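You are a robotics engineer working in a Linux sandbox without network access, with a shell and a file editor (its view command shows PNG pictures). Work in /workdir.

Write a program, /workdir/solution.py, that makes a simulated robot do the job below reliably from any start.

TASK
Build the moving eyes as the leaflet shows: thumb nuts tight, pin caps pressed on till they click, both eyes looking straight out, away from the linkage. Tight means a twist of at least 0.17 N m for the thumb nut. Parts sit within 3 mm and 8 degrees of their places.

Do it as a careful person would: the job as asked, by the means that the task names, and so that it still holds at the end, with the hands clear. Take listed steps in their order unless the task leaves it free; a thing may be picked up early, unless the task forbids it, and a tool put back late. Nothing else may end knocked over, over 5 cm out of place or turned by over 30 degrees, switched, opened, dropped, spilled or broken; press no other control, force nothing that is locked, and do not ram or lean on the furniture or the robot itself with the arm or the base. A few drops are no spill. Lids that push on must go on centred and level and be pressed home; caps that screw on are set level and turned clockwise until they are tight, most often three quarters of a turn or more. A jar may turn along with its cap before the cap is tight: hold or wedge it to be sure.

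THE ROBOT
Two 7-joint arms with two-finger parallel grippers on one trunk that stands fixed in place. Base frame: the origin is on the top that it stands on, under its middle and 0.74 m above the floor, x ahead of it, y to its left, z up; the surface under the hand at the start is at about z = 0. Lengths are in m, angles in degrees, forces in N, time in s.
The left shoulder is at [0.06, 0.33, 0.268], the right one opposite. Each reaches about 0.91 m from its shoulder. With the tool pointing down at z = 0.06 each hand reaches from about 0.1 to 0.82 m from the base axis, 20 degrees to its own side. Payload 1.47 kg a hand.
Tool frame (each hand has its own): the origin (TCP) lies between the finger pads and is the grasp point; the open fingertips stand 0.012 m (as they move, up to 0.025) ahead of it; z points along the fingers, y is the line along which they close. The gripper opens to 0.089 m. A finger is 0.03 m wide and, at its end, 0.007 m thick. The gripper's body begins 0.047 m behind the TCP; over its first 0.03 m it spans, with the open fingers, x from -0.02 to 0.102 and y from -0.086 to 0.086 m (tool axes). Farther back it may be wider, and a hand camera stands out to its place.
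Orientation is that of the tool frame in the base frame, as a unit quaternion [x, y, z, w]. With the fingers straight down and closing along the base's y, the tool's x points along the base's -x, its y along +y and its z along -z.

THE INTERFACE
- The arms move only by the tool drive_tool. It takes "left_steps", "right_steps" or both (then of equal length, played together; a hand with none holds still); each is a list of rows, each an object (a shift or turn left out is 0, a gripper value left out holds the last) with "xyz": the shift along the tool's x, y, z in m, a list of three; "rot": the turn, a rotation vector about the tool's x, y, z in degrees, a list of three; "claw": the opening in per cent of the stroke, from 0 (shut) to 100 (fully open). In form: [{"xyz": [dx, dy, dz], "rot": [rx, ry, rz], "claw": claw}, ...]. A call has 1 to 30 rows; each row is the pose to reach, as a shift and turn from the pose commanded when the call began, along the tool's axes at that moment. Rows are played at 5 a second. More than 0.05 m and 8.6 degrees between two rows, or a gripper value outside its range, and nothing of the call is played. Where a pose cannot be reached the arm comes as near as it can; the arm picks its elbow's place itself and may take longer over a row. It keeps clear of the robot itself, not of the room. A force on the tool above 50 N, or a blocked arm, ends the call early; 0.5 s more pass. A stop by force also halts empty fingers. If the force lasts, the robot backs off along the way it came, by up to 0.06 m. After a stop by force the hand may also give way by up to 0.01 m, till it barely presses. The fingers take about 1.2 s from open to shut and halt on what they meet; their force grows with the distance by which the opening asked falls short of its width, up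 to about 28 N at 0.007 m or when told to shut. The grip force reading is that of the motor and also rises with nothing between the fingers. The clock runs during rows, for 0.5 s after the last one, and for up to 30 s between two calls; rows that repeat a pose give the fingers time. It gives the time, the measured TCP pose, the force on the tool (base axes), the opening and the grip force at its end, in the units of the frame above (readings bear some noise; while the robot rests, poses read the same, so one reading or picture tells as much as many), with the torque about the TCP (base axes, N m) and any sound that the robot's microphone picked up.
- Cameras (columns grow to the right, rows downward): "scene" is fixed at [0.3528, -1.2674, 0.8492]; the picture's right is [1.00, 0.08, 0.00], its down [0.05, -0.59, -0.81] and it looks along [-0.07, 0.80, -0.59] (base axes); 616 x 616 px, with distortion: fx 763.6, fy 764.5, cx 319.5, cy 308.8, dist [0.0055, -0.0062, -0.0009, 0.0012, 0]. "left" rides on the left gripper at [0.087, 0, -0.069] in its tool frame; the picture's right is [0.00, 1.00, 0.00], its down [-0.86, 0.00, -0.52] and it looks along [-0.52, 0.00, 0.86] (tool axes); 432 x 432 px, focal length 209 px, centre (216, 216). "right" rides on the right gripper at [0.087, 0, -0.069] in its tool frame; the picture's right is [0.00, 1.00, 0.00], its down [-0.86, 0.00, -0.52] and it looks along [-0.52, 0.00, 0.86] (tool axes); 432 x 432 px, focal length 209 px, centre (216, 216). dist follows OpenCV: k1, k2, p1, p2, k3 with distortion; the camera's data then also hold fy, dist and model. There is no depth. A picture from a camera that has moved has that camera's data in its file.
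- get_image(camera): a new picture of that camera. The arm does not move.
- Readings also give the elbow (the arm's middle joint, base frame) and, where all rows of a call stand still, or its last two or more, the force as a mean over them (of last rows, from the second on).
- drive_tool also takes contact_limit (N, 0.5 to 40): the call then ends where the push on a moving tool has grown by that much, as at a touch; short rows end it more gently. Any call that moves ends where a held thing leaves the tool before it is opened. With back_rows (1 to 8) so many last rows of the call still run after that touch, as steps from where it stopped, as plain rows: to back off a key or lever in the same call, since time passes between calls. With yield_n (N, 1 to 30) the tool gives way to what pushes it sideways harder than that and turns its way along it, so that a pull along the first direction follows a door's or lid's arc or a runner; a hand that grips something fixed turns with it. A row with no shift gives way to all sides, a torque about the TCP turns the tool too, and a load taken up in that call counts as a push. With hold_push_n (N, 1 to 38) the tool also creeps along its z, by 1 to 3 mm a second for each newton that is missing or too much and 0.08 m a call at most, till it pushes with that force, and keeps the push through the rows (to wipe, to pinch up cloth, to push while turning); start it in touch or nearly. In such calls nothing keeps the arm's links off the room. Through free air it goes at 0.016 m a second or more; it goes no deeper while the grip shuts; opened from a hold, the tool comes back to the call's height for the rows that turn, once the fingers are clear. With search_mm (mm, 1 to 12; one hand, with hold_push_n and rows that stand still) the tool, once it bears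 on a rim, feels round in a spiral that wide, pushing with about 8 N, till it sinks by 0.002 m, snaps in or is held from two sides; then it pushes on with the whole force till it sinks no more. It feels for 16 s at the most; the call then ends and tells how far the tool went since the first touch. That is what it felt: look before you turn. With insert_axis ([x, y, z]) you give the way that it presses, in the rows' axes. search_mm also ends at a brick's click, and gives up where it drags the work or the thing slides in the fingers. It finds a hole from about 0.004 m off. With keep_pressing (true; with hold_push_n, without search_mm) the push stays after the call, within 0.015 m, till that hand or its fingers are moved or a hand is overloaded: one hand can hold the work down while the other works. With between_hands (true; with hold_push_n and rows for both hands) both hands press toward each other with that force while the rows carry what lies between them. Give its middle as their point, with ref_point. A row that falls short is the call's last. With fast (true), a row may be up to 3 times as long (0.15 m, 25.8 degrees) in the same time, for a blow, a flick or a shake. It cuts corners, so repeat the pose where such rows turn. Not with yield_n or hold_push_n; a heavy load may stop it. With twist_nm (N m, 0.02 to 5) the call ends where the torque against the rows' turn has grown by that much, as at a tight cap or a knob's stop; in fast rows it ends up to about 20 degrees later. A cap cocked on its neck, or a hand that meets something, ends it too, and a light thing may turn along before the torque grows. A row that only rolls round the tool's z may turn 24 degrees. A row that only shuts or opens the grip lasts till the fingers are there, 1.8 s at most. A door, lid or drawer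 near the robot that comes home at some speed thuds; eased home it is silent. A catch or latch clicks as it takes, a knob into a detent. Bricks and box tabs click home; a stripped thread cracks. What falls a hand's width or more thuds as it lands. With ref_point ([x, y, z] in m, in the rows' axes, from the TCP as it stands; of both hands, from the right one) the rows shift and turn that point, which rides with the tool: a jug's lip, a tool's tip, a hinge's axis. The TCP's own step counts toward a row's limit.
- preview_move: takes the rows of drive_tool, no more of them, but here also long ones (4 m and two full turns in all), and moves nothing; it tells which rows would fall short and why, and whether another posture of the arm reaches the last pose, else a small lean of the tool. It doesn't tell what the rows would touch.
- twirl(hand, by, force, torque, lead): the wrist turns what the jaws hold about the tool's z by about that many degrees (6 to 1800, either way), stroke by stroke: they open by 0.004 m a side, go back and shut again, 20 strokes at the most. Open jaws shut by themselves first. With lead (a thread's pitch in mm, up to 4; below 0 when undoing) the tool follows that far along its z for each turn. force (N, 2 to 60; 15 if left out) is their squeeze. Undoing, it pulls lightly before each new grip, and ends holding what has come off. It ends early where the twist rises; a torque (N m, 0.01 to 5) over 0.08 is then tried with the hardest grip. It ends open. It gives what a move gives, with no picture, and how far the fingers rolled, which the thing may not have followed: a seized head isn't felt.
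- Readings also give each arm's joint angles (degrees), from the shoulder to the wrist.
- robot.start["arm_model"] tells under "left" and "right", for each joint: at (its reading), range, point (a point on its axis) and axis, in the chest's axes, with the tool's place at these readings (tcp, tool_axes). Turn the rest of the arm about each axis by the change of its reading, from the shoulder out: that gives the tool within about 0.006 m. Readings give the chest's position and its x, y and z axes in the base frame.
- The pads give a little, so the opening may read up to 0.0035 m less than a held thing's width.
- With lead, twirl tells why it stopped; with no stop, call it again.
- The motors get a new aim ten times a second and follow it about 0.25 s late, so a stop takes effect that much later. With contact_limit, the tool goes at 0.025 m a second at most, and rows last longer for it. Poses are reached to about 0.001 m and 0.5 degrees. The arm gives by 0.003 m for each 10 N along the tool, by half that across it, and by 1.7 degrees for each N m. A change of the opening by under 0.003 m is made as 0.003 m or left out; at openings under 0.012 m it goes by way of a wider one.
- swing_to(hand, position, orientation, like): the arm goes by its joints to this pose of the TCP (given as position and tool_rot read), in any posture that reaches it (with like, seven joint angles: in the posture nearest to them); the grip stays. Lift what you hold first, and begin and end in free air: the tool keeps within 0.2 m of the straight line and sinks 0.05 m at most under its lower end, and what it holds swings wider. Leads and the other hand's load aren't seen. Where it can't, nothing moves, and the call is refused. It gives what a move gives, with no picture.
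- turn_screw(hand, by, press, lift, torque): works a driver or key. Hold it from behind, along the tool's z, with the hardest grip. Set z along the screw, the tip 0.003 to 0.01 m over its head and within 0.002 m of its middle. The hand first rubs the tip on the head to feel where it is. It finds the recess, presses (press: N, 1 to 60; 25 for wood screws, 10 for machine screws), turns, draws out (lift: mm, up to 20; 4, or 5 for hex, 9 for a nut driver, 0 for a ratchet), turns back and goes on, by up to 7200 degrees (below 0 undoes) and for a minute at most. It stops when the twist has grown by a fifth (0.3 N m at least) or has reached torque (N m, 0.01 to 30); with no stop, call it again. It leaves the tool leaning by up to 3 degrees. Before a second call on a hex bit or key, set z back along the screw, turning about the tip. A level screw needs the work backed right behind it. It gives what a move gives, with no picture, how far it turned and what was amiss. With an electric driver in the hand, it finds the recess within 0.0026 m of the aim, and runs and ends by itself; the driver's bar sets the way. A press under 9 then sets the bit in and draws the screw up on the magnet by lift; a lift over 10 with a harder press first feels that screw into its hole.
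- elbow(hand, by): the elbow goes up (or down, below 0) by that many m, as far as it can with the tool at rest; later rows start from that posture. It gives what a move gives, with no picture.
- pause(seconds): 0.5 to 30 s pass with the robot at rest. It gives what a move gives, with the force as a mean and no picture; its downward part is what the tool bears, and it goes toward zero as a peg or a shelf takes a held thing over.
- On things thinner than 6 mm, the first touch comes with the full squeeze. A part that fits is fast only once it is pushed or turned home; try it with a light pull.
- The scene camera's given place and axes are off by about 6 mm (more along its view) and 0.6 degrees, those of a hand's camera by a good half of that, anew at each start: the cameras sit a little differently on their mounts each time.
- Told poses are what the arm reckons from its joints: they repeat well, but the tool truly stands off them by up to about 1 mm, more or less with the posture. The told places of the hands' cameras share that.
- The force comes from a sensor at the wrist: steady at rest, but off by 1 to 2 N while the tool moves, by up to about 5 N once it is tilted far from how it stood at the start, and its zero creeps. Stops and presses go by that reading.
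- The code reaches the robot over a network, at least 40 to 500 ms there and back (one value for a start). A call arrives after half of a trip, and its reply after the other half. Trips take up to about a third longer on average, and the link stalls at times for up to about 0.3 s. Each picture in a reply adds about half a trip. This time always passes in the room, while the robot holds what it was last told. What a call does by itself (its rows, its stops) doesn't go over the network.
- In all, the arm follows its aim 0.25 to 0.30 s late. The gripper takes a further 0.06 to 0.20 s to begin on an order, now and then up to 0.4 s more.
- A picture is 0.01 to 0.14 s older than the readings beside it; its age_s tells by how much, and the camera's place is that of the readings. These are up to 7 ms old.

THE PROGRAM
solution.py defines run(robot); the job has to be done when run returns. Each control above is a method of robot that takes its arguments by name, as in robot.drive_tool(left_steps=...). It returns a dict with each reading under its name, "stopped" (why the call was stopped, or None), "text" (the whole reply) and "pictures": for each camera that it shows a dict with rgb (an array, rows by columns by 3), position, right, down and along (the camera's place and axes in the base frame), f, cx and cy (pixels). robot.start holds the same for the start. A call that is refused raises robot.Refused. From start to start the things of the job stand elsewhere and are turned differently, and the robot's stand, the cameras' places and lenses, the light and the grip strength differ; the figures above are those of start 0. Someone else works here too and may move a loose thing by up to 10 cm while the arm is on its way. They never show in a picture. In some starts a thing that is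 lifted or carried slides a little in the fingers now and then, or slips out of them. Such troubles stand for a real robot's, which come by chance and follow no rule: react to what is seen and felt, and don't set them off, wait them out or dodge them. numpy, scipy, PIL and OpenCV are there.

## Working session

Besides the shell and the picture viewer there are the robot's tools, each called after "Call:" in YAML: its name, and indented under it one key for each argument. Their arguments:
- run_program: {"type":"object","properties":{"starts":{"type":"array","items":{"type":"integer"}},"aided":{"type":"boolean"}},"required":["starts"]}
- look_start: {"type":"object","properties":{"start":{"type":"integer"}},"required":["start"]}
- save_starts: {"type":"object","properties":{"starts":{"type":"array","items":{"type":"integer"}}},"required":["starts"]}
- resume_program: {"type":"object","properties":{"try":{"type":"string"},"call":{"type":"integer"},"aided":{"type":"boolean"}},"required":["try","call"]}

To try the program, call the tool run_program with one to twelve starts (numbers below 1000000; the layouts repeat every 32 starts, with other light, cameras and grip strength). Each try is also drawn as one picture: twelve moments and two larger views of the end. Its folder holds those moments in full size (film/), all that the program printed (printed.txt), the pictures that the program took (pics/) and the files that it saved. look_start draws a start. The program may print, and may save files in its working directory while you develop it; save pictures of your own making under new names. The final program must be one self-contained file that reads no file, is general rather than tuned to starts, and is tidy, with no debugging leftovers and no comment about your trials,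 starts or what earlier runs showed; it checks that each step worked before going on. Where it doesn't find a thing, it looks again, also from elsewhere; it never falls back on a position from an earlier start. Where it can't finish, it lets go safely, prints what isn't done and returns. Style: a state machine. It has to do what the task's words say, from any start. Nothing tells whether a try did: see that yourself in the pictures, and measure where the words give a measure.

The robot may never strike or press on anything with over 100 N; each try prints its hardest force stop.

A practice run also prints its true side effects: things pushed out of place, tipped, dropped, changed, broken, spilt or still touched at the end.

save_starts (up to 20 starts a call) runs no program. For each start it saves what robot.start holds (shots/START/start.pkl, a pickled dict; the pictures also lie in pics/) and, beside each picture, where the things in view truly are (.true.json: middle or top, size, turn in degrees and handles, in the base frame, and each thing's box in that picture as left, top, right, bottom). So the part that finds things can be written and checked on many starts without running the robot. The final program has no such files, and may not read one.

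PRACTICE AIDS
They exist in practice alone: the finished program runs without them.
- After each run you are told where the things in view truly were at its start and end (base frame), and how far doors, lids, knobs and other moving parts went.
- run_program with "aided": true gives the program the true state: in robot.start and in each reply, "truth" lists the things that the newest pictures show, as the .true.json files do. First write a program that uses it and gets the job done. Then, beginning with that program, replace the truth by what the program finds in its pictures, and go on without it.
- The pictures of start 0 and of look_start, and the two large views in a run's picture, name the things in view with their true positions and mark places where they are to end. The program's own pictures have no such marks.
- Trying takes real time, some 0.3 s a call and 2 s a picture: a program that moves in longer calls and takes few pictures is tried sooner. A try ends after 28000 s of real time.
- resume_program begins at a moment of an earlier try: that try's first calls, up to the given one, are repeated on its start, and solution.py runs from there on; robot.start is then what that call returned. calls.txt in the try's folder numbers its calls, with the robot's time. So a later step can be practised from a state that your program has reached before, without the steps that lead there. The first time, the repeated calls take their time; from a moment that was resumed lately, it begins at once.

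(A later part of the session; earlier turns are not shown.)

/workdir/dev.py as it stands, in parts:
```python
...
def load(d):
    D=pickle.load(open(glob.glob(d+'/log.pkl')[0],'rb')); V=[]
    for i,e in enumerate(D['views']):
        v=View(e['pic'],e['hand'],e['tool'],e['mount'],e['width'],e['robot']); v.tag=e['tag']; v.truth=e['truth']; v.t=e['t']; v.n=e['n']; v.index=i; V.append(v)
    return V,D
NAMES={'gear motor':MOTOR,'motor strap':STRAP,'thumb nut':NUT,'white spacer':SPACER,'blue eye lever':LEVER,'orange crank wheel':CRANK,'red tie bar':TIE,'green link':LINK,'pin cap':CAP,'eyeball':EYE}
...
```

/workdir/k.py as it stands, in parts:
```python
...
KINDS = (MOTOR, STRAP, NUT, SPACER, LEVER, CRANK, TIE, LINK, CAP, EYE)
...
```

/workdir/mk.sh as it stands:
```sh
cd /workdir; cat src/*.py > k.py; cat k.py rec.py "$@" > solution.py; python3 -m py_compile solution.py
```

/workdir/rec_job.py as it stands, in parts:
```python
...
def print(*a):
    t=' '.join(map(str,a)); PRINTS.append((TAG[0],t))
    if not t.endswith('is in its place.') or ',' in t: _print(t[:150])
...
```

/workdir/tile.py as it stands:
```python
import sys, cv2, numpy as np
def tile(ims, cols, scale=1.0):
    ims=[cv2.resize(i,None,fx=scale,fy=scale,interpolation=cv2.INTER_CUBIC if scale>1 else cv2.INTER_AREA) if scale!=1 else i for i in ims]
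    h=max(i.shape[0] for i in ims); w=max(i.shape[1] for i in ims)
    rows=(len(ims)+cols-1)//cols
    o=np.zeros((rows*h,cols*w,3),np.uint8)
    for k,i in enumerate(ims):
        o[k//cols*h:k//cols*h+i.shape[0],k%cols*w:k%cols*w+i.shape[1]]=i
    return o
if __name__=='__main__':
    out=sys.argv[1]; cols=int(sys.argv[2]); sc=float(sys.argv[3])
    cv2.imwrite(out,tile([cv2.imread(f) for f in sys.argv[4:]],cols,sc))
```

```bash
cd /workdir && cat src/m_job.py
```

```text
# ---------------------------------------------------------------- the job

TIGHT = 0.25            # N m
THREAD_PITCH = 1.0      # mm
MOST_PRESS = 44.0       # N
TRIES_PER_STEP = 12
LOOKS_PER_SEARCH = 14
PROBES = ((0, 0, 0), (0.8, 0, 0), (-0.8, 0, 0), (0, 0.7, 0), (0, -0.7, 0), (0, 0, 1), (0, 0, -1), (1.6, 0, 0), (-1.6, 0, 0),
          (0.8, 0.7, 0), (-0.8, -0.7, 0), (0.8, -0.7, 0), (-0.8, 0.7, 0))      # mm along and across the fingers, degrees


class GiveUp(Exception):
    """The job cannot be finished."""


State = enum.Enum("State", "ORIENT FIND_PLATE CALIBRATE SURVEY CHOOSE SEARCH APPROACH GRASP SET_DOWN CARRY AIM INSERT "
                           "RUN_DOWN RELEASE PRESS VERIFY TIGHTEN RECOVER INSPECT RETIRE END")


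class Job:
    """The state machine: each state is the method of its name and returns the next state."""

    def __init__(self, robot):
        self.rig = Rig(robot)
        self.mover = Mover(self.rig)
        self.bench = self.planner = self.scout = None
        self.first_views = []
        self.uncalibrated = list(HANDS)
        self.move = None
        self.in_hand = None
        self.slack_nuts = [step.name for step in STEPS if step.kind is NUT]
        self.tries = self.looks = self.insertions = 0

    def run(self):
        state = State.ORIENT
        while state is not State.END:
            try:
                state = getattr(self, state.name.lower())()
            except Trouble as trouble:
                print(f"{self.step.name if self.step else 'end'}, {state.name.lower()}: {trouble}")
                if isinstance(trouble, NoWay) and self.planner:
                    self.planner.failures.append((trouble.hand, trouble.goal))
                self.tries += 1
                state = State.RECOVER if self.tries <= TRIES_PER_STEP + 3 else State.END
            except GiveUp as reason:
                print(f"Giving up: {reason}.")
                state = State.RETIRE
        undone = [step.name for step in STEPS if self.bench is None or step.name not in self.bench.fitted]
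        print("Not done: " + ", ".join(undone) + "." if undone else "The moving eyes are built.")

    # ------------------------------------------------------------ helpers

    @property
    def step(self):
        """The first step of the leaflet that is not done."""
        return next((step for step in STEPS if self.bench is None or step.name not in self.bench.fitted), None)

    @property
    def hand(self):
        return self.move.hand

    @property
    def tool(self):
        return self.rig.tool(self.hand)

    def held(self):
        """The part in the hand as a list of (shape, pose)."""
        return [] if self.in_hand is None else [(self.move.part.kind.shape, self.tool @ self.in_hand)]

    def hold(self, in_hand):
        """Notes the pose of the part in the tool's frame, or None for an empty hand."""
        self.in_hand = in_hand
        points = [] if in_hand is None else carry(in_hand, self.move.part.kind.shape.edges[::6, :3])
        self.mover.loads[self.hand] = np.reshape(points, (-1, 3))

    def travel(self, hand, goal, *onward):
        self.mover.room, self.mover.clutter = self.bench.room, self.bench.clutter()
        self.mover.travel(hand, goal, onward)

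    def look_round(self, hand):
        """Takes a picture and learns from it what lies on the table."""
        view = self.rig.look(hand)
        if self.bench.plate is not None and hand not in self.uncalibrated and visible_share(view, self.bench.plate, self.bench.room) > 0.6:
            self.bench.follow_plate([view], self.held())
        shown = self.bench.take_in(view, self.held())
        self.scout.note(view)
        self.mover.room = self.bench.room
        return view, shown

    def explore(self, least=0.0):
        """Looks from the most telling station that a hand gets to; None if there is none."""
        while station := self.scout.next_station(least):
            try:
                self.travel(*station)
            except NoWay:
                continue
            if self.rig.width(station[0]) < 0.8 * STROKE and self.in_hand is None:
                self.rig.grip(station[0], STROKE)
            return self.look_round(station[0])[0]
        return None

    def lower(self, goal, limit, pace=3 * MM, via=()):
        """Moves gently toward a pose until it is reached or the push has grown by the limit; tells whether it touched."""
        pace = max(pace, apart(self.tool, goal)[0] / 25)
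        rows = self.rig.rows(self.hand, [*via, *between([self.tool, *via][-1], goal, pace), goal])
        if self.rig.drive(self.hand, rows, contact_limit=limit)["stopped"]:
            self.check_held()
            return True
        if apart(self.tool, goal)[0] > 4 * MM:
            raise NoWay(self.hand, goal)
        return False

    def rise(self, height):
        self.rig.line(self.hand, raised(self.tool, height))

    def check_held(self):
        if self.in_hand is not None and abs(self.rig.width(self.hand) - self.move.part.kind.width * MM + MM) > 3.5 * MM:
            raise Trouble(f"the fingers are {self.rig.width(self.hand) / MM:.1f} mm apart")

    def seat(self):
        """The place of the part in the hand, in the base frame."""
        return self.bench.plate @ self.bench.seat(self.step) @ turned(z=self.move.seat_turn)

    def seated_tool(self, turn=0.0):
        """The tool's pose with the held part in its place."""
        seat = self.seat()
        return flat(*seat[:3, 3], yaw_of(seat) + turn) @ inverse(self.in_hand)

    # ------------------------------------------------------------ getting to know the bench

    def orient(self):
        """Finds the plane of the leaflets, and with it the wall, from small steps of both cameras."""
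        points = np.zeros((0, 3))
        for roll in (0, 70, 70, 70):
            for hand in HANDS:
                start = self.rig.tool(hand)
                if roll:
                    start = start @ turned(z=-roll * np.sign(self.rig.robot.start[hand + "_joint angles"][6]))
                    start = pose(self.first_views[3 * HANDS.index(hand)].tool[:3, 3], start[:3, :3])
                    self.rig.line(hand, start)
                back = unit((self.rig.arms[hand].shoulder - start[:3, 3]) * [1, 1, 0])
                views = [self.rig.look(hand)]
                for k in (1, 2):
                    self.rig.line(hand, pose(k * (0.022 * back + 0.015 * UP)) @ start)
                    views.append(self.rig.look(hand))
                points = np.vstack([points, corner_points(views)])
                self.first_views += views
            floor, count = leaning_plane(points, np.arange(-200, 20, 0.5), 5 * MM)
            if count >= 25:
                break
        else:
            raise GiveUp("the leaflet is not to be seen")
        self.first_views = self.first_views[2::3]
        self.lay_out(floor, None)
        return State.FIND_PLATE

    def lay_out(self, floor, plate):
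        """Starts the picture of the bench afresh from the first views."""
        tints = {hand: table_tint([view for view in self.first_views if view.hand == hand], floor) for hand in HANDS}
        self.bench = Bench(floor, tints, [np.zeros(3)] + [arm.shoulder for arm in self.rig.arms.values()])
        self.bench.plate, self.mover.room = plate, self.bench.room
        self.planner, self.scout = Planner(self.mover, self.bench), Scout(self.mover, self.bench)

    def find_plate(self):
        """Looks for the plate, in the first pictures and then from elsewhere."""
        views = self.first_views if self.bench.plate is None else []
        looks = itertools.chain(views, (self.explore() for _ in range(LOOKS_PER_SEARCH)))
        found = (find_plate(view, self.bench.room, self.bench.fitted.values()) for view in looks if view)
        self.bench.plate = next((T for T in found if T is not None), None)
        if self.bench.plate is None:
            raise GiveUp("the plate is not to be seen")
        for view in views:
            self.bench.take_in(view)
        return State.CALIBRATE

    def calibrate(self):
        """Learns how a hand's camera sits on its mount by looking at the plate from several sides."""
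        if not self.uncalibrated:
            for view in self.first_views:
                view.mount = self.rig.mounts[view.hand]
            self.lay_out(foot_line(self.first_views, self.bench.tints, self.bench.floor), self.bench.plate)
            for view in self.first_views:
                self.bench.take_in(view)
                self.scout.note(view)
            return State.SURVEY
        hand, centre = self.uncalibrated[0], self.bench.plate[:3, 3]
        arm, views = self.rig.arms[hand], []
        radius, bearing = arm.polar(centre)
        middle = flat(*arm.shoulder[:2], 0, bearing) @ flat(np.clip(radius, 0.3, 0.62))
        rolls = np.array([45, 135, 225, 315])[::1 if self.rig.joints(hand)[6] > 0 else -1]
        for roll, (ahead, aside, height) in zip(rolls, ((-0.03, 0.07, 0.23), (0.03, 0, 0.14), (-0.03, -0.07, 0.21), (0.03, 0, 0.13))):
            for shift, turn, lift in itertools.product((0, 0.06, 0.12), (0, 25, -25), (0, 0.06)):
                T = middle @ flat(yaw=roll + turn) @ downward(ahead + shift, aside, height + lift)
                if self.planner.comfort(hand, T, STROKE, self.bench.clutter(), 0.03) > 0.3:
                    with contextlib.suppress(NoWay):
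                        self.travel(hand, T)
                        views.append(self.look_round(hand)[0])
                        break
        views = [view for view in views if visible_share(view, self.bench.plate, self.bench.room) > 0.5]
        if len(views) >= 2:
            mount, plate, support = calibrate(views, self.bench.plate, self.bench.room)
            if support < 0.7 - 0.05 * self.tries:
                self.tries += 1
                if self.tries > 5:
                    raise GiveUp("the plate does not look as it should")
                return State.FIND_PLATE
            self.rig.mounts[hand], self.bench.plate = mount, plate
            self.first_views += views
        self.uncalibrated.remove(hand)
        return State.CALIBRATE

    def survey(self):
        """Looks over the table until little of it is unseen."""
        return State.SURVEY if self.explore(least=5.0) else State.CHOOSE

    # ------------------------------------------------------------ fetching a part

    def choose(self):
        """Picks a part, a hand and a grasp for the next step."""
        if self.step is None:
            return State.INSPECT
        if self.tries > TRIES_PER_STEP:
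            raise GiveUp(f"the {self.step.name} did not go in")
        if self.slack_nuts and all(name in self.bench.fitted for name in self.slack_nuts) and self.step.kind is not NUT:
            return State.TIGHTEN
        self.move = self.planner.choose(self.step)
        return State.APPROACH if self.move else State.SEARCH

    def search(self):
        """Looks again from elsewhere for a part that is missing or seems out of reach."""
        self.looks += 1
        for part in self.bench.loose:
            if part.kind is self.step.kind:
                self.scout.doubt(part.pose[:3, 3], 0.08)
        if self.looks > LOOKS_PER_SEARCH or not self.explore():
            raise GiveUp(f"no {self.step.kind.name} was found within reach")
        return State.CHOOSE

    def approach(self):
        """Goes over the part and makes sure that it still lies there."""
        move, part, kind = self.move, self.move.part, self.move.part.kind
        self.travel(self.hand, raised(move.pick, APPROACH_HEIGHT), move.pick)
        self.rig.grip(self.hand, move.opening)
        view, shown = self.look_round(self.hand)
        seen = [seen for seen in shown if seen.kind is kind and apart(seen.pose, part.pose)[0] < 0.02]
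        if not seen:
            T, support = fit([view], kind.shape, part.pose, ON_TABLE, self.bench.assembly())
            if part not in self.bench.loose or support < 0.55:
                self.bench.loose = [known for known in self.bench.loose if known is not part]
                self.scout.doubt(part.pose[:3, 3], 0.12)
                raise Trouble(f"the {kind.name} is not where it was")
            seen = [self.bench.note(Part(kind, T, support, 0.2))]
        turn = min(kind.like, key=lambda turn: apart(seen[0].pose @ turned(z=turn), part.pose)[1])
        seen[0].pose = seen[0].pose @ turned(z=turn)
        if kind.like is ANY_TURN:
            seen[0].pose = pose(seen[0].pose[:3, 3], part.pose[:3, :3])
        distance, angle = apart(seen[0].pose, part.pose)
        move.part = seen[0]
        if distance > 0.012 or angle > 12 or self.planner.at_table(move) < min(0.3, 0.5 * move.score):
            self.tries += 0.5
            return State.CHOOSE
        return State.GRASP

    def grasp(self):
        """Goes down around the part, shuts the fingers and lifts it."""
        move, part, kind = self.move, self.move.part, self.move.part.kind
        goal = move.pick
        self.rig.line(self.hand, raised(goal, kind.height + 0.012))
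        if self.lower(goal, 6) and self.tool[2, 3] > goal[2, 3] + 2 * MM:
            self.planner.failures.append((self.hand, goal))
            raise Trouble("the fingers met something on the way down")
        sigma = spread(2, 2, 0.01, 0.01, 0.01, 0.01 if kind.like is ANY_TURN else 3)
        T, support = fit([self.rig.look(self.hand)], kind.shape, part.pose, sigma, self.bench.assembly())
        if support < 0.3 or apart(T, part.pose)[0] > 4 * MM:
            raise Trouble(f"the {kind.name} is not between the fingers")
        self.rig.grip(self.hand, kind.width * MM - SQUEEZE)
        in_hand = inverse(self.tool) @ T @ flat(move.hold * MM) @ turned(z=move.skew) @ flat(-move.hold * MM)
        if not kind.round:
            in_hand[:3, :3] = inverse(move.grasp)[:3, :3]
        in_hand[1, 3] = 0.0
        self.bench.loose.remove(part)
        self.hold(in_hand)
        self.insertions = 0
        self.check_held()
        self.rise(0.03)
        return State.CARRY if move.spot is None else State.SET_DOWN

    def set_down(self):
        """Leaves the part on a free spot of the table."""
        kind, goal = self.move.part.kind, self.move.spot @ inverse(self.in_hand)
        self.travel(self.hand, raised(goal, 0.04), goal)
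        self.lower(raised(goal, -2 * MM), 4, 2 * MM)
        self.bench.note(Part(kind, self.move.spot, 0.6, 0.3))
        self.rig.grip(self.hand, kind.width * MM + PICK_OPENING)
        self.hold(None)
        self.rise(APPROACH_HEIGHT)
        self.look_round(self.hand)
        self.tries += 1
        return State.CHOOSE

    # ------------------------------------------------------------ fitting it

    def measure(self):
        """Takes a picture and measures the held part, the plate and the parts that bear the place."""
        self.check_held()
        view, kind = self.rig.look(self.hand), self.move.part.kind
        sigma = spread(1.5, 1.5, 0.5, 0.3, 0.3, 0.01 if kind.like is ANY_TURN else 2)
        T, support = fit([view], kind.shape, self.tool @ self.in_hand, sigma)
        if support > 0.3:
            self.hold(inverse(self.tool) @ T)
        if not self.bench.follow_plate([view], self.held()):
            raise Trouble("the plate is not where it was")
        for name in {name for name, _, _ in self.step.points} - {"plate"}:
            self.bench.follow_part(name, [view], self.held())

    def carry(self):
        """Takes the part over the plate, a little aside so that the camera sees its place."""
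        goal = self.seated_tool()
        lift = max(self.bench.top() + 0.016 - self.seat()[2, 3], (self.step.kind.entry + 16) * MM)
        beside = [raised(goal, lift) @ flat(y=side * 0.026) for side in (1, -1, 0)]
        comforts = [self.planner.comfort(self.hand, T, self.rig.width(self.hand), [], 1.0e-3) for T in beside]
        self.travel(self.hand, beside[int(np.argmax(np.minimum(comforts, [0.5, 0.5, 0.1])))], goal)
        self.measure()
        return State.CARRY if apart(self.seated_tool(), goal)[0] > 0.015 else State.AIM

    def aim(self):
        """Brings the part just over its pins and lines it up with them."""
        hover = raised(self.seated_tool(), (self.step.kind.entry + 4) * MM)
        self.rig.follow(self.hand, thinned([self.tool, raised(hover, self.tool[2, 3] - hover[2, 3]), hover], 0.02))
        self.measure()
        self.rig.line(self.hand, raised(self.seated_tool(), (self.step.kind.entry + 2) * MM))
        return State.INSERT

    def probe(self):
        """Tries a long part lightly at places round the aim until it goes in; returns the pose to go down to, or None."""
        for x, y, yaw in PROBES:
            goal = flat(*carry(flat(yaw=yaw_of(self.tool)), (x * MM, y * MM, 0))) @ self.seated_tool(yaw)
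            over, inside = (raised(goal, (self.step.kind.entry + height) * MM) for height in (2, -3.5))
            if not self.lower(inside, 3, 0.45 * MM, via=[raised(self.tool, max(0.0, over[2, 3] - self.tool[2, 3])), over]):
                return goal
        return None

    def insert(self):
        """Lowers the part; where it bears on a rim, feels for the hole."""
        kind = self.step.kind
        goal = raised(self.seated_tool(), kind.proud * MM) if kind.round else self.probe()
        if goal is not None:
            self.lower(raised(goal, -3 * MM), 5, 1.5 * MM)
            if kind is NUT or (kind.round and self.tool[2, 3] - goal[2, 3] > 2 * MM):
                self.rig.drive(self.hand, [{}] * 5, hold_push_n=8 if kind is NUT else 12, search_mm=3, insert_axis=(-self.tool[2, :3]).tolist())
            elif self.tool[2, 3] - goal[2, 3] > 2 * MM:
                self.lower(raised(goal, -3 * MM), 10, MM)
            if self.tool[2, 3] - goal[2, 3] < (1.7 if kind is NUT else 2.2) * MM:
                return State.RUN_DOWN if kind is NUT else State.RELEASE
        self.insertions += 1
        self.rise(self.seated_tool()[2, 3] + (kind.entry + 12) * MM - self.tool[2, 3])
        if self.insertions >= 3:
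            raise Trouble(f"the {kind.name} does not go down")
        return State.CARRY

    def stroke(self, degrees):
        """Turns the nut between the fingers by one stroke and rolls the open hand back; tells whether it is tight."""
        start = self.tool
        stopped = self.rig.call("twirl", hand=self.hand, by=degrees, lead=THREAD_PITCH, torque=TIGHT)["stopped"] or ""
        if stopped and "torque asked" not in stopped:
            raise Trouble(f"the nut does not turn as it should: {stopped}")
        back = wrap(yaw_of(self.tool) - yaw_of(start) + 90) - 90
        count = max(1, math.ceil(abs(back) / 22))
        self.rig.drive(self.hand, [{"rot": [0, 0, back * k / count]} for k in range(1, count + 1)])
        return bool(stopped)

    def run_down(self):
        """Turns the nut down until it nearly touches the strap, which would tip under a single tight nut."""
        self.hold(None)
        length, gap = self.planner.stroke(self.hand, self.tool)[1], NUT.proud
        for _ in range(40):
            degrees = min(length, 360 * (gap - 0.3) / THREAD_PITCH)
            if self.stroke(degrees):
                return State.RELEASE
            view, gap = self.rig.look(self.hand), gap - THREAD_PITCH * degrees / 360
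            self.bench.follow_plate([view])
            T, support = fit([view], NUT.shape, raised(self.seat(), gap * MM), spread(0.2, 0.2, 3, 0.3, 0.3, 0.01))
            if support < 0.3:
                raise Trouble("the nut is not on its stud")
            gap = (T[2, 3] - self.seat()[2, 3]) / MM
            if gap < 0.7:
                return State.RELEASE
        raise Trouble("the nut does not go down its stud")

    def release(self):
        """Opens the fingers and lifts them off the part."""
        kind = self.step.kind
        self.rig.grip(self.hand, kind.width * MM + RELEASE_OPENING)
        self.hold(None)
        self.rise(0.016 if kind is CAP else 0.05)
        return State.PRESS if kind is CAP else State.VERIFY

    def press(self):
        """Presses the cap with the shut fingertips, keeping them over the pin, until it clicks."""
        seat = self.seat()
        goal = flat(*seat[:2, 3], seat[2, 3] + CAP.height + finger_reach(0), yaw_of(self.tool) + 180) @ DOWN @ turned(y=self.move.lean)
        self.rig.line(self.hand, raised(goal, 0.012))
        self.rig.grip(self.hand, 0.0)
        idle = self.rig.force(self.hand)
        self.lower(raised(goal, -2 * MM), 4)
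        anchor, pushed, clicked = self.tool[:3, 3], np.zeros(3), "heard" in self.rig.state
        while not clicked and (self.rig.force(self.hand) - idle)[2] < MOST_PRESS - 5 and pushed[2] > -0.026:
            step = (anchor - self.tool[:3, 3]) * [1, 1, 0] - 1.5 * MM * UP
            pushed += step
            reply = self.rig.drive(self.hand, [{"xyz": (step @ self.tool[:3, :3]).tolist()}])
            clicked = "snap" in str(reply.get("heard"))
            if reply["stopped"]:
                break
        depth = self.tool[2, 3] - goal[2, 3]
        self.rig.drive(self.hand, [{"xyz": (k * -pushed / 3 @ self.tool[:3, :3]).tolist()} for k in (1, 2, 3)])
        self.rise(0.04)
        if not clicked and depth > 1.5 * MM:
            raise Trouble("the cap did not click")
        return State.VERIFY

    def verify(self):
        """Looks whether the part sits in its place."""
        step, view = self.step, self.rig.look(self.hand)
        if not self.bench.follow_plate([view]):
            raise Trouble("the plate is not where it was")
        seat = self.seat()
        sigma = spread(1.5, 1.5, 0.3, 0.3, 0.3, 0.01 if step.kind.like is ANY_TURN else 4)
        T, support = fit([view], step.kind.shape, seat, sigma, self.bench.assembly())
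        distance, angle = apart(T, seat)
        if support < 0.3 or distance > 2.8 * MM or angle > 7:
            raise Trouble(f"the {step.kind.name} is not seen in its place")
        T = inverse(self.bench.plate) @ T
        self.bench.fitted[step.name] = Part(step.kind, flat(*T[:2, 3], step.z * MM, yaw_of(T)))
        self.tries = self.looks = 0
        self.planner.failures.clear()
        print(f"The {step.name} is in its place.")
        return State.CHOOSE

    def tighten(self):
        """Takes hold of a nut that has been run down and turns it until it is tight."""
        name = self.slack_nuts[-1]
        part = Part(NUT, self.bench.plate @ self.bench.fitted[name].pose)
        moves = [Move(0.0, part, hand, 0, turn, 0) for hand in HANDS for turn in range(0, 360, 30)]
        self.move = max(moves, key=lambda move: self.planner.stroke(move.hand, move.pick)[0] - 0.2 * apart(
            self.rig.tool(move.hand), move.pick)[0] - apart(self.rig.tool(move.hand), move.pick)[1] / 2000)
        self.travel(self.hand, raised(self.move.pick, 0.035), self.move.pick)
        self.rig.grip(self.hand, self.move.opening)
        if not self.bench.follow_plate([self.rig.look(self.hand)]):
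            raise Trouble("the plate is not where it was")
        step = next(step for step in STEPS if step.name == name)
        goal = pose((self.bench.plate @ self.bench.seat(step))[:3, 3], part.pose[:3, :3]) @ self.move.grasp
        if apart(goal, self.move.pick)[0] > 0.01:
            return State.TIGHTEN
        self.rig.line(self.hand, raised(goal, 0.02))
        if self.lower(raised(goal, 0.5 * MM), 6):
            raise Trouble("the fingers met something on the way down")
        length = self.planner.stroke(self.hand, self.tool)[1]
        if not any(self.stroke(length) for _ in range(1800 // length)):
            raise Trouble(f"the {name} does not get tight")
        self.rise(0.035)
        self.slack_nuts.remove(name)
        print(f"The {name} is tight.")
        return State.CHOOSE

    # ------------------------------------------------------------ troubles and the end

    def recover(self):
        """Gets the hand clear after a trouble and takes stock."""
        if self.bench is None:
            raise GiveUp("the arms do not move")
        if self.move is None:
            return State.CALIBRATE if self.bench.plate is not None else State.FIND_PLATE
        kind = self.move.part.kind
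        if self.in_hand is not None and self.rig.width(self.hand) > kind.width * MM - 4.5 * MM:
            self.rise(max(0.0, self.bench.top() + 0.016 - (self.tool @ self.in_hand)[2, 3]))
            moves = [self.planner.set_down(dataclasses.replace(self.move, score=1.0), spot, yaw)
                     for spot in self.planner.free_spots([self.hand], self.tool[:3, 3])[:3] for yaw in range(0, 360, 45)]
            self.move = max(moves, key=lambda move: move.score)
            return State.SET_DOWN
        if self.in_hand is not None:
            self.scout.doubt(self.tool[:3, 3], 0.12)
        self.hold(None)
        self.rise(max(0.0, 0.13 - self.tool[2, 3]))
        self.look_round(self.hand)
        return State.CHOOSE

    def inspect(self):
        return State.RETIRE

    def retire(self):
        """Lifts the hands clear of the work."""
        for hand in HANDS:
            T = self.rig.tool(hand)
            with contextlib.suppress(Trouble):
                self.travel(hand, self.mover.via(hand, T, 0.25, True))
        return State.END


def run(robot):
    Job(robot).run()
```

```bash
cd /workdir && cat rec.py dev.py ev.py err.py show.py d23.py; ls runs | tail -30; df -h /workdir | tail -1
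```

```text
# ---- development recorder
import pickle as _pickle, time as _time, traceback as _tb
LOG=[]; TAG=['']; EXTRA={}; EVENTS=[]; JOB=[None]
np.set_printoptions(precision=4,suppress=True,linewidth=200)
_view_of=Rig.view_of
def _rec_view(self,hand,picture):
    v=_view_of(self,hand,picture); j=JOB[0]
    LOG.append(dict(tag=TAG[0],hand=hand,pic=dict(picture),tool=v.tool,mount=v.mount,width=v.width,robot=v.robot,t=self.state['t'],truth=getattr(self.robot,'truth',None),n=getattr(self.robot,'n',0),before=_snap(j)))
    v.index=len(LOG)-1
    return v
Rig.view_of=_rec_view
def _snap(j):
    if j is None or j.bench is None: return None
    b=j.bench; m=j.move
    return dict(plate=b.plate,fitted={k:p.pose.copy() for k,p in b.fitted.items()},loose=[(p.kind.name,p.pose.copy(),p.merit,p.range) for p in b.loose],in_hand=j.in_hand,step=j.step and j.step.name,
        move=m and dict(kind=m.part.kind.name,pose=m.part.pose.copy(),hand=m.hand,hold=m.hold,turn=m.turn,lean=m.lean,seat_turn=m.seat_turn,spot=m.spot,score=m.score),
        room=[(s.corners[:,0].min(),s.corners[:,0].max()) for s,_ in b.room[:-2]],mounts=dict(j.rig.mounts),tools={h:j.rig.tool(h) for h in HANDS})
class Proxy:
    def __init__(s,r):
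        s._r=r; s.start=r.start; s.Refused=r.Refused; s.truth=r.start.get('truth'); s.n=0; s.calls=[]
    def __getattr__(s,name):
        f=getattr(s._r,name)
        def g(**k):
            o=f(**k); s.n+=1
            if o.get('truth'): s.truth=o['truth']
            s.calls.append((s.n,name,k,{a:b for a,b in o.items() if a!='pictures'},TAG[0]))
            return o
        return g
def _wrap(name):
    f=getattr(Job,name)
    def g(self):
        TAG[0]=f"{STEPS.index(self.step) if self.step else 17}:{name}"; t0=_time.time(); c0=_time.process_time(); n0=self.rig.robot.n; out=None
        try:
            out=f(self); return out
        except Exception as e:
            out=repr(e); raise
        finally: EVENTS.append(dict(tag=TAG[0],out=str(out),n0=n0,n=self.rig.robot.n,real=_time.time()-t0,cpu=_time.process_time()-c0,t=self.rig.state['t'],views=len(LOG),snap=_snap(self)))
    setattr(Job,name,g)
for _s in State:
    if _s.name!='END': _wrap(_s.name.lower())
_print=print; PRINTS=[]
def print(*a):
    t=' '.join(map(str,a)); PRINTS.append((TAG[0],t))
    if not t.endswith('is in its place.') or ',' in t: _print(t[:150])
def run(robot):
    p=Proxy(robot); t0=_time.time()
    try:
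        JOB[0]=Job(p); JOB[0].run()
    finally:
        j=JOB[0]
        if j and j.bench: EXTRA.update(floor=j.bench.floor,tints=j.bench.tints,clear=np.packbits(j.bench.relief.clear),bare=j.bench.relief.bare,gaps=j.bench.gaps)
        _pickle.dump(dict(views=LOG,calls=p.calls,events=EVENTS,prints=PRINTS,start={k:v for k,v in robot.start.items() if k!='pictures'},extra=EXTRA),open('log.pkl','wb'))
        _print(f'real {_time.time()-t0:.0f}s robot {j.rig.state["t"]:.0f}s calls {p.n} pics {len(LOG)}')
from k import *
import pickle,time
from tile import tile
np.set_printoptions(precision=3,suppress=True,linewidth=200)
MOUNT0=pose((0.0867,0,-0.0694),np.array([[0,1,0],unit([-0.856,0,-0.517]),unit([-0.517,0,0.856])]).T)
def mkview(e,mount=MOUNT0,src='tool'):
    p=e['pic']; C=pose(p['position'],Rotation.from_matrix(np.array([p['right'],p['down'],p['along']]).T).as_matrix())
    T=C@inverse(MOUNT0)
    if src=='tool': T[:3,3]=e['tools'][e['hand']][:3,3]
    return View(p,T,mount,e['widths'][e['hand']])
def overlay(v,items,s=3,crop=None,size=None,gain=0.7):
    im=(255*(v.rgb[...,::-1]/230.).clip(0,1)**gain).astype(np.uint8)
    pts=[]
    for k,(shape,T) in enumerate(items):
        sm=visible_edges(v,shape,T,items[:k]+items[k+1:]); pts.append(v.project(carry(T,sm[:,:3])))
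    if crop=='auto':
        P=v.project(carry(items[0][1],items[0][0].corners)); c=(P.min(0)+P.max(0))/2; r=(P.max(0)-P.min(0)).max()/2*1.15+5
        size=size or 300; s=size/2/r; o=c-r; W=H=size
    else: o=np.array([-.5,-.5]); W=int(432*s); H=int(360*s)
    im=cv2.warpAffine(im,np.array([[s,0,-s*o[0]],[0,s,-s*o[1]]]),(W,H),flags=cv2.INTER_CUBIC)
    for k,P in enumerate(pts):
        for p in (P-o)*s: cv2.circle(im,(int(p[0]*8),int(p[1]*8)),8,[(0,255,0),(255,0,255),(255,255,0)][min(k,2)],-1,cv2.LINE_AA,3)
    return im
def bundle(groups,builder,params,free,fitmount=True,psig=2.0,its=(6,5,4,3,3,2,2,2,1.5,1.5,1.5,1.5),tsig=None,vsig=None):
    """groups: list of [views,T]; each has own pose. Shared mount per call."""
    P=dict(params); P0=dict(params); G=len(groups); nf=len(free)
    tsig=spread(10,10,2,0.3,0.3,10) if tsig is None else tsig
    T0=[g[1].copy() for g in groups]
    for reach in its:
        sh=builder(**P); shs=[builder(**{**P,k:P[k]+1e-3}) for k in free]
        n=nf+6+6*G; A=np.zeros((n,n)); b=np.zeros(n); stats=[]
        for gi,g in enumerate(groups):
            for v in g[0]:
                T=g[1]; eye=carry(inverse(T),v.eye); S=sh.samples(eye); idx=np.flatnonzero(sh.facing(S,eye))
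                idx=idx[v.unhidden(carry(T,S[idx,:3]),g[2] if len(g)>2 else ())]; idx=idx[~sh.hides(eye,S[idx,:3],-0.12e-3)]
                if not len(idx): continue
                r,Js,Jc,w,c=match_edges(v,S[idx],T,reach)
                J=np.zeros((len(r),n))
                for j,s2 in enumerate(shs):
                    S2=s2.samples(eye)
                    if len(S2)==len(S): J[:,j]=((S2[idx,:3]-S[idx,:3])*Js[:,:3]).sum(1)/1e-3
                if fitmount: J[:,nf:nf+6]=Jc
                J[:,nf+6+6*gi:nf+12+6*gi]=Js
                ww=w*c*robust(r,reach); A+=(J.T*ww)@J; b+=(J.T*ww)@r; stats.append((np.sqrt((w*c*r*r).sum()/(w*c).sum()),(w*c*np.exp(-(r/1.2)**2)).sum()/w.sum()))
            sl=slice(nf+6+6*gi,nf+12+6*gi); A[sl,sl]+=np.diag(1/tsig**2); b[sl]-=step_between(T0[gi],g[1])/tsig**2
        A[:nf,:nf]+=np.eye(nf)/psig**2; b[:nf]-=np.array([P[k]-P0[k] for k in free])/psig**2
        A[nf:nf+6,nf:nf+6]+=np.diag(1/spread(3,3,3,1,1,1)**2)
        d=np.linalg.solve(A,b)
        for j,k in enumerate(free): P[k]+=d[j]
        for gi,g in enumerate(groups):
            g[1]=g[1]@nudge(d[nf+6+6*gi:nf+12+6*gi])
            for v in g[0]: v.mount=v.mount@nudge(d[nf:nf+6])
    sd=np.sqrt(np.diag(np.linalg.inv(A)))
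    print(' '.join(f'{k}={P[k]:.2f}({sd[j]:.2f})' for j,k in enumerate(free))); print('rms,support',np.mean(stats,0))
    return P
def tri(obs):
    A=np.zeros((3,3));b=np.zeros(3)
    for v,p in obs:
        d=unit(v.rays(np.array(p,float))); M=np.eye(3)-np.outer(d,d); A+=M; b+=M@v.eye
    return np.linalg.solve(A,b)
import glob
def load(d):
    D=pickle.load(open(glob.glob(d+'/log.pkl')[0],'rb')); V=[]
    for i,e in enumerate(D['views']):
        v=View(e['pic'],e['hand'],e['tool'],e['mount'],e['width'],e['robot']); v.tag=e['tag']; v.truth=e['truth']; v.t=e['t']; v.n=e['n']; v.index=i; V.append(v)
    return V,D
NAMES={'gear motor':MOTOR,'motor strap':STRAP,'thumb nut':NUT,'white spacer':SPACER,'blue eye lever':LEVER,'orange crank wheel':CRANK,'red tie bar':TIE,'green link':LINK,'pin cap':CAP,'eyeball':EYE}
def tpose(t):
    return flat(t['centre'][0],t['centre'][1],t['foot_top_z'][0],t['yaw']-90*(t['name'] in('eyeball','orange crank wheel')))
def all_truth(V):
    T=[]
    for v in V:
        for t in v.truth or []:
            if not any(u['name']==t['name'] and np.hypot(u['centre'][0]-t['centre'][0],u['centre'][1]-t['centre'][1])<0.003 for u in T): T.append(t)
    return T
SURVEYS=sorted(glob.glob('runs/014_*'))+['runs/012_start0','runs/012_start15']
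import sys,re,pickle,glob
import numpy as np
d='runs/'+sys.argv[1]; pat=sys.argv[2] if len(sys.argv)>2 else '.'; full=len(sys.argv)>3
D=pickle.load(open(d+'/log.pkl','rb')); t=0;v0=0
for e in D['events']:
    if re.search(pat,e['tag']):
        m=e['snap'] and e['snap']['move']
        x=f" {m['hand'][0]} turn{m['turn']} lean{m['lean']} hold{m['hold']} st{m['seat_turn']} sc{m['score']:.2f} {m['pose'][:2,3].round(3)} {'' if m['spot'] is None else m['spot'][:2,3].round(2)}" if m and 'choose' in e['tag'] else ''
        print(f"{e['tag']} n{e['n0']}-{e['n']} v{v0}-{e['views']} real{e['real']:.0f} cpu{e['cpu']:.0f} dt{e['t']-t:.0f}{x}",e['out'] if not e['out'].startswith('State') else '')
        if full:
            for c in D['calls']:
                if e['n0']<c[0]<=e['n'] and c[1] not in('get_image','preview_move'):
                    h='left' if 'left_steps' in c[2] or c[2].get('hand')=='left' else 'right'; r=c[3]
                    print('   ',c[0],c[1][:5],h[0],{k:(len(v) if 'steps' in k else v) for k,v in c[2].items() if k!='hand'},np.array(r[h+'_position']).round(4),'F',r[h+'_ft_force'],'w',r[h+'_grip_width'],r['stopped'] or '',r.get('heard',''))
    t=e['t']; v0=e['views']
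import sys,re
from dev import *
d='runs/'+sys.argv[1]; V,D=load(d); pat=sys.argv[2]
KN={k.name:k for k in KINDS}
def after(i):
    # snapshot after view i was used
    for e in D['events']:
        if e['views']>i: return e['snap']
def nearest(v,kind,T):
    c=[t for t in v.truth or [] if NAMES.get(t['name']) is kind]
    if not c: return None
    t=min(c,key=lambda t:np.linalg.norm(np.array(t['centre'][:2])-T[:2,3])); return tpose(t)
def diff(A,B,per=360): return f"{(A[:3,3]-B[:3,3])*1000} {wrap(yaw_of(A)-yaw_of(B),per):.1f}"
np.set_printoptions(precision=1,suppress=True)
ims=[]
if __name__=='__main__':
  for v in V:
    if not re.search(pat,v.tag): continue
    s=after(v.index); out=f"{v.index} {v.tag} {v.hand[0]}"
    P=[tpose(t) for t in v.truth or [] if 'plate' in t['name']]
    if P: out+=f" plate {diff(s['plate'],P[0])} tilt{tilt_of(s['plate']):.2f}"
    items=[(PLATE,s['plate'])]
    if s['in_hand'] is not None:
        k=KN[s['move']['kind']]; T=v.tool@s['in_hand']; U=nearest(v,k,T); items=[(k.shape,T)]+items
        if U is not None: out+=f" | held {diff(T,U,360/len(k.like))} inhand {s['in_hand'][:3,3]*1000}"
    for name,T in s['fitted'].items():
        st=[x for x in STEPS if x.name==name][0]; items.append((st.kind.shape,s['plate']@T))
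        U=nearest(v,st.kind,s['plate']@T)
        if U is not None and (len(sys.argv)>3 and re.search(sys.argv[3],name)): out+=f" | {name} {diff(s['plate']@T,U,360/len(st.kind.like))}"
    print(out)
    im=overlay(v,items,s=4,crop='auto',size=400) if s['in_hand'] is not None else overlay(v,items,s=400/432)
    im=cv2.resize(im,(400,400)); cv2.putText(im,f'{v.index} {v.tag}',(4,390),0,0.55,(0,255,255),1); ims.append(im)
  cv2.imwrite('tmp/a.png',tile(ims[:15],5,1))
import sys,re
from dev import *
V,D=load(sys.argv[1]); pat=sys.argv[2]; cols=int(sys.argv[3]) if len(sys.argv)>3 else 4; sc=float(sys.argv[4]) if len(sys.argv)>4 else 1
ims=[]
for v in V:
    if re.search(pat,v.tag) or re.fullmatch(pat,'#%d'%v.index):
        im=(255*(v.rgb[:360,:,::-1]/220.).clip(0,1)**0.7).astype(np.uint8).copy()
        cv2.putText(im,f'{v.index} {v.tag}',(4,350),0,0.55,(0,255,255),1); ims.append(im)
cv2.imwrite('tmp/a.png',tile(ims[:24],cols,sc))
from dev import *
import sys,re
np.set_printoptions(precision=1,suppress=True)
KN={k.name:k for k in KINDS}
def near(e,kind,p):
    c=[t for t in e['truth'] or [] if NAMES.get(t['name']) is kind]
    return min(c,key=lambda t:np.linalg.norm(np.array(t['centre'][:2])-p[:2]),default=None)
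for r in sorted(glob.glob('runs/'+sys.argv[1]+'*')):
    D=pickle.load(open(r+'/log.pkl','rb')); W=D['views']; out=[]; ref=None; v0=0
    for ev in D['events']:
        vs=W[v0:ev['views']]; v0=ev['views']; s=ev['snap']; st=ev['tag'].split(':')[1]
        if s is None or not s['move']: continue
        k=KN[s['move']['kind']]
        if vs and ('between the' in ev['out'] or 'not where' in ev['out']):
            t=near(vs[-1],k,s['move']['pose'][:3,3])
            out.append(f"{ev['tag']} v{v0-1} off {None if t is None else round(1e3*np.linalg.norm(np.array(t['centre'][:2])-s['move']['pose'][:2,3]))}")
        if vs and st in('grasp','carry','aim') and s['in_hand'] is not None:
            e=vs[-1]; t=near(e,k,(e['tool']@s['in_hand'])[:3,3])
            if t:
                c=carry(inverse(e['tool']),t['centre'])*1e3
                if st=='grasp': ref=c,0
                elif ref is not None and (np.abs(c-ref[0])[[0,2]].max()>2 or abs(t['tilt']-ref[1])>2):
                    out.append(f"{ev['tag']} v{v0-1} SLIDE {c-ref[0]} tilt{t['tilt']}"); ref=c,t['tilt']
        if 'left the tool' in ev['out'] or 'apart' in ev['out']:
            c=[c for c in D['calls'] if c[0]<=ev['n'] and 'left_position' in c[3]][-1]; p=np.array(c[3][s['move']['hand']+'_position'])
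            t=near(W[v0],k,p); out.append(f"{ev['tag']} v{v0} SLIP at {p*1e3} -> {t and (t['centre'],t['tilt'])}")
    print(r[9:],' | '.join(out)[:520])
014_start14
014_start16
014_start23
014_start26
014_start4
014_start5
014_start6
014_start9
015_start18
016_start18
017_start18
018_start13
019_start18
020_start18
020_start21
020_start3
020_start7
021_start10
021_start11
021_start12
021_start17
021_start2
021_start21
021_start3
021_start4
021_start6
021_start7
021_start8
021_start9
022_start2
/dev/vda        252G  3.8G   78G   5% /
```

View /workdir/start0/pics/000_scene.png

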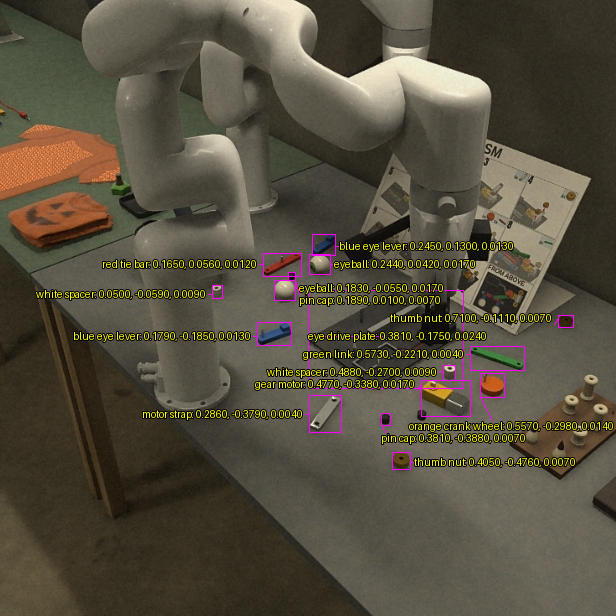

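```bash
cd /workdir && sh mk.sh && cat > d24.py <<'E'
from dev import *
import sys
np.set_printoptions(precision=3,suppress=True)
KN={k.name:k for k in KINDS}
for r in sorted(glob.glob('runs/02[01]*')):
    D=pickle.load(open(r+'/log.pkl','rb')); W=D['views']
    for ev in D['events']:
        if 'left the tool' in ev['out']:
            s=ev['snap']; h=s['move']['hand']
            cs=[c for c in D['calls'] if ev['n0']-2<c[0]<=ev['n'] and 'left_position' in c[3] and c[1]=='drive_tool']
            print(r,ev['tag'],'picked',s['move']['pose'][:2,3],'plate',s['plate'][:2,3],'lean',s['move']['lean'])
            for c in cs: print('   ',c[0],len(c[2].get(h+'_steps',[])),c[3]['t'],c[3][h+'_position'],c[3][h+'_grip_width'],c[3]['stopped'],c[3].get('heard'))
            k=KN[s['move']['kind']]
            print('   ',[(t['centre'],t['tilt']) for t in W[ev['views']]['truth'] if NAMES.get(t['name']) is k])
E
python3 d24.py; python3 show.py runs/021_start17 'recover|search' 4 0.8
```

```text
runs/020_start7 1:carry picked [ 0.432 -0.299] plate [ 0.312 -0.11 ] lean 0
    132 1 222.5 [0.4323, -0.2982, 0.0268] 0.0179 None None
    133 3 223.7 [0.4322, -0.2992, 0.057] 0.0179 None None
    135 13 226.7 [0.4306, -0.1728, 0.0899] 0.0103 stopped in row 10 (right hand): the held thing left the tool; the commanded pose is now the measured one None
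    [([0.45, -0.193, 0.004], 0)]
runs/021_start10 5:carry picked [0.355 0.254] plate [ 0.346 -0.141] lean -12
    374 1 897.6 [0.3552, 0.2538, 0.0305] 0.0179 None None
    375 3 899.0 [0.3551, 0.2532, 0.0604] 0.0179 None None
    377 14 901.2 [0.2918, 0.0093, 0.1223] 0.0099 stopped in row 7 (right hand): the held thing left the tool; the commanded pose is now the measured one thud
    [([0.467, -0.011, 0.008], 90), ([0.256, -0.127, 0.018], 0)]
runs/021_start11 6:carry picked [0.214 0.006] plate [ 0.349 -0.147] lean 0
    464 1 978.4 [0.2153, 0.0133, 0.0272] 0.0182 None None
    465 3 979.6 [0.2157, 0.0137, 0.0576] 0.0182 None None
    467 21 983.4 [0.2392, -0.0606, 0.1127] 0.0089 stopped in row 15 (left hand): the held thing left the tool; the commanded pose is now the measured one thud
    [([0.243, -0.022, 0.013], 0), ([0.221, -0.27, 0.013], 0)]
runs/021_start17 4:carry picked [ 0.162 -0.153] plate [ 0.349 -0.145] lean 0
    328 1 875.8 [0.1619, -0.1535, 0.0306] 0.0176 None None
    329 3 877.3 [0.1616, -0.1527, 0.0605] 0.0176 None None
    331 13 881.2 [0.2807, -0.1453, 0.0984] 0.0102 stopped in row 13 (left hand): the held thing left the tool; the commanded pose is now the measured one None
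    [([0.102, -0.027, 0.009], 0), ([0.276, -0.143, 0.018], 0)]
runs/021_start21 3:carry picked [ 0.586 -0.325] plate [ 0.338 -0.141] lean 0
    197 1 395.6 [0.5864, -0.3248, 0.0298] 0.0245 None None
    198 3 396.8 [0.5857, -0.3251, 0.0597] 0.0245 None None
    200 11 398.1 [0.4842, -0.2826, 0.0974] 0.0165 stopped in row 3 (right hand): the held thing left the tool; the commanded pose is now the measured one None
    [([0.566, -0.319, 0.007], 0), ([0.406, -0.194, 0.046], 0)]
```

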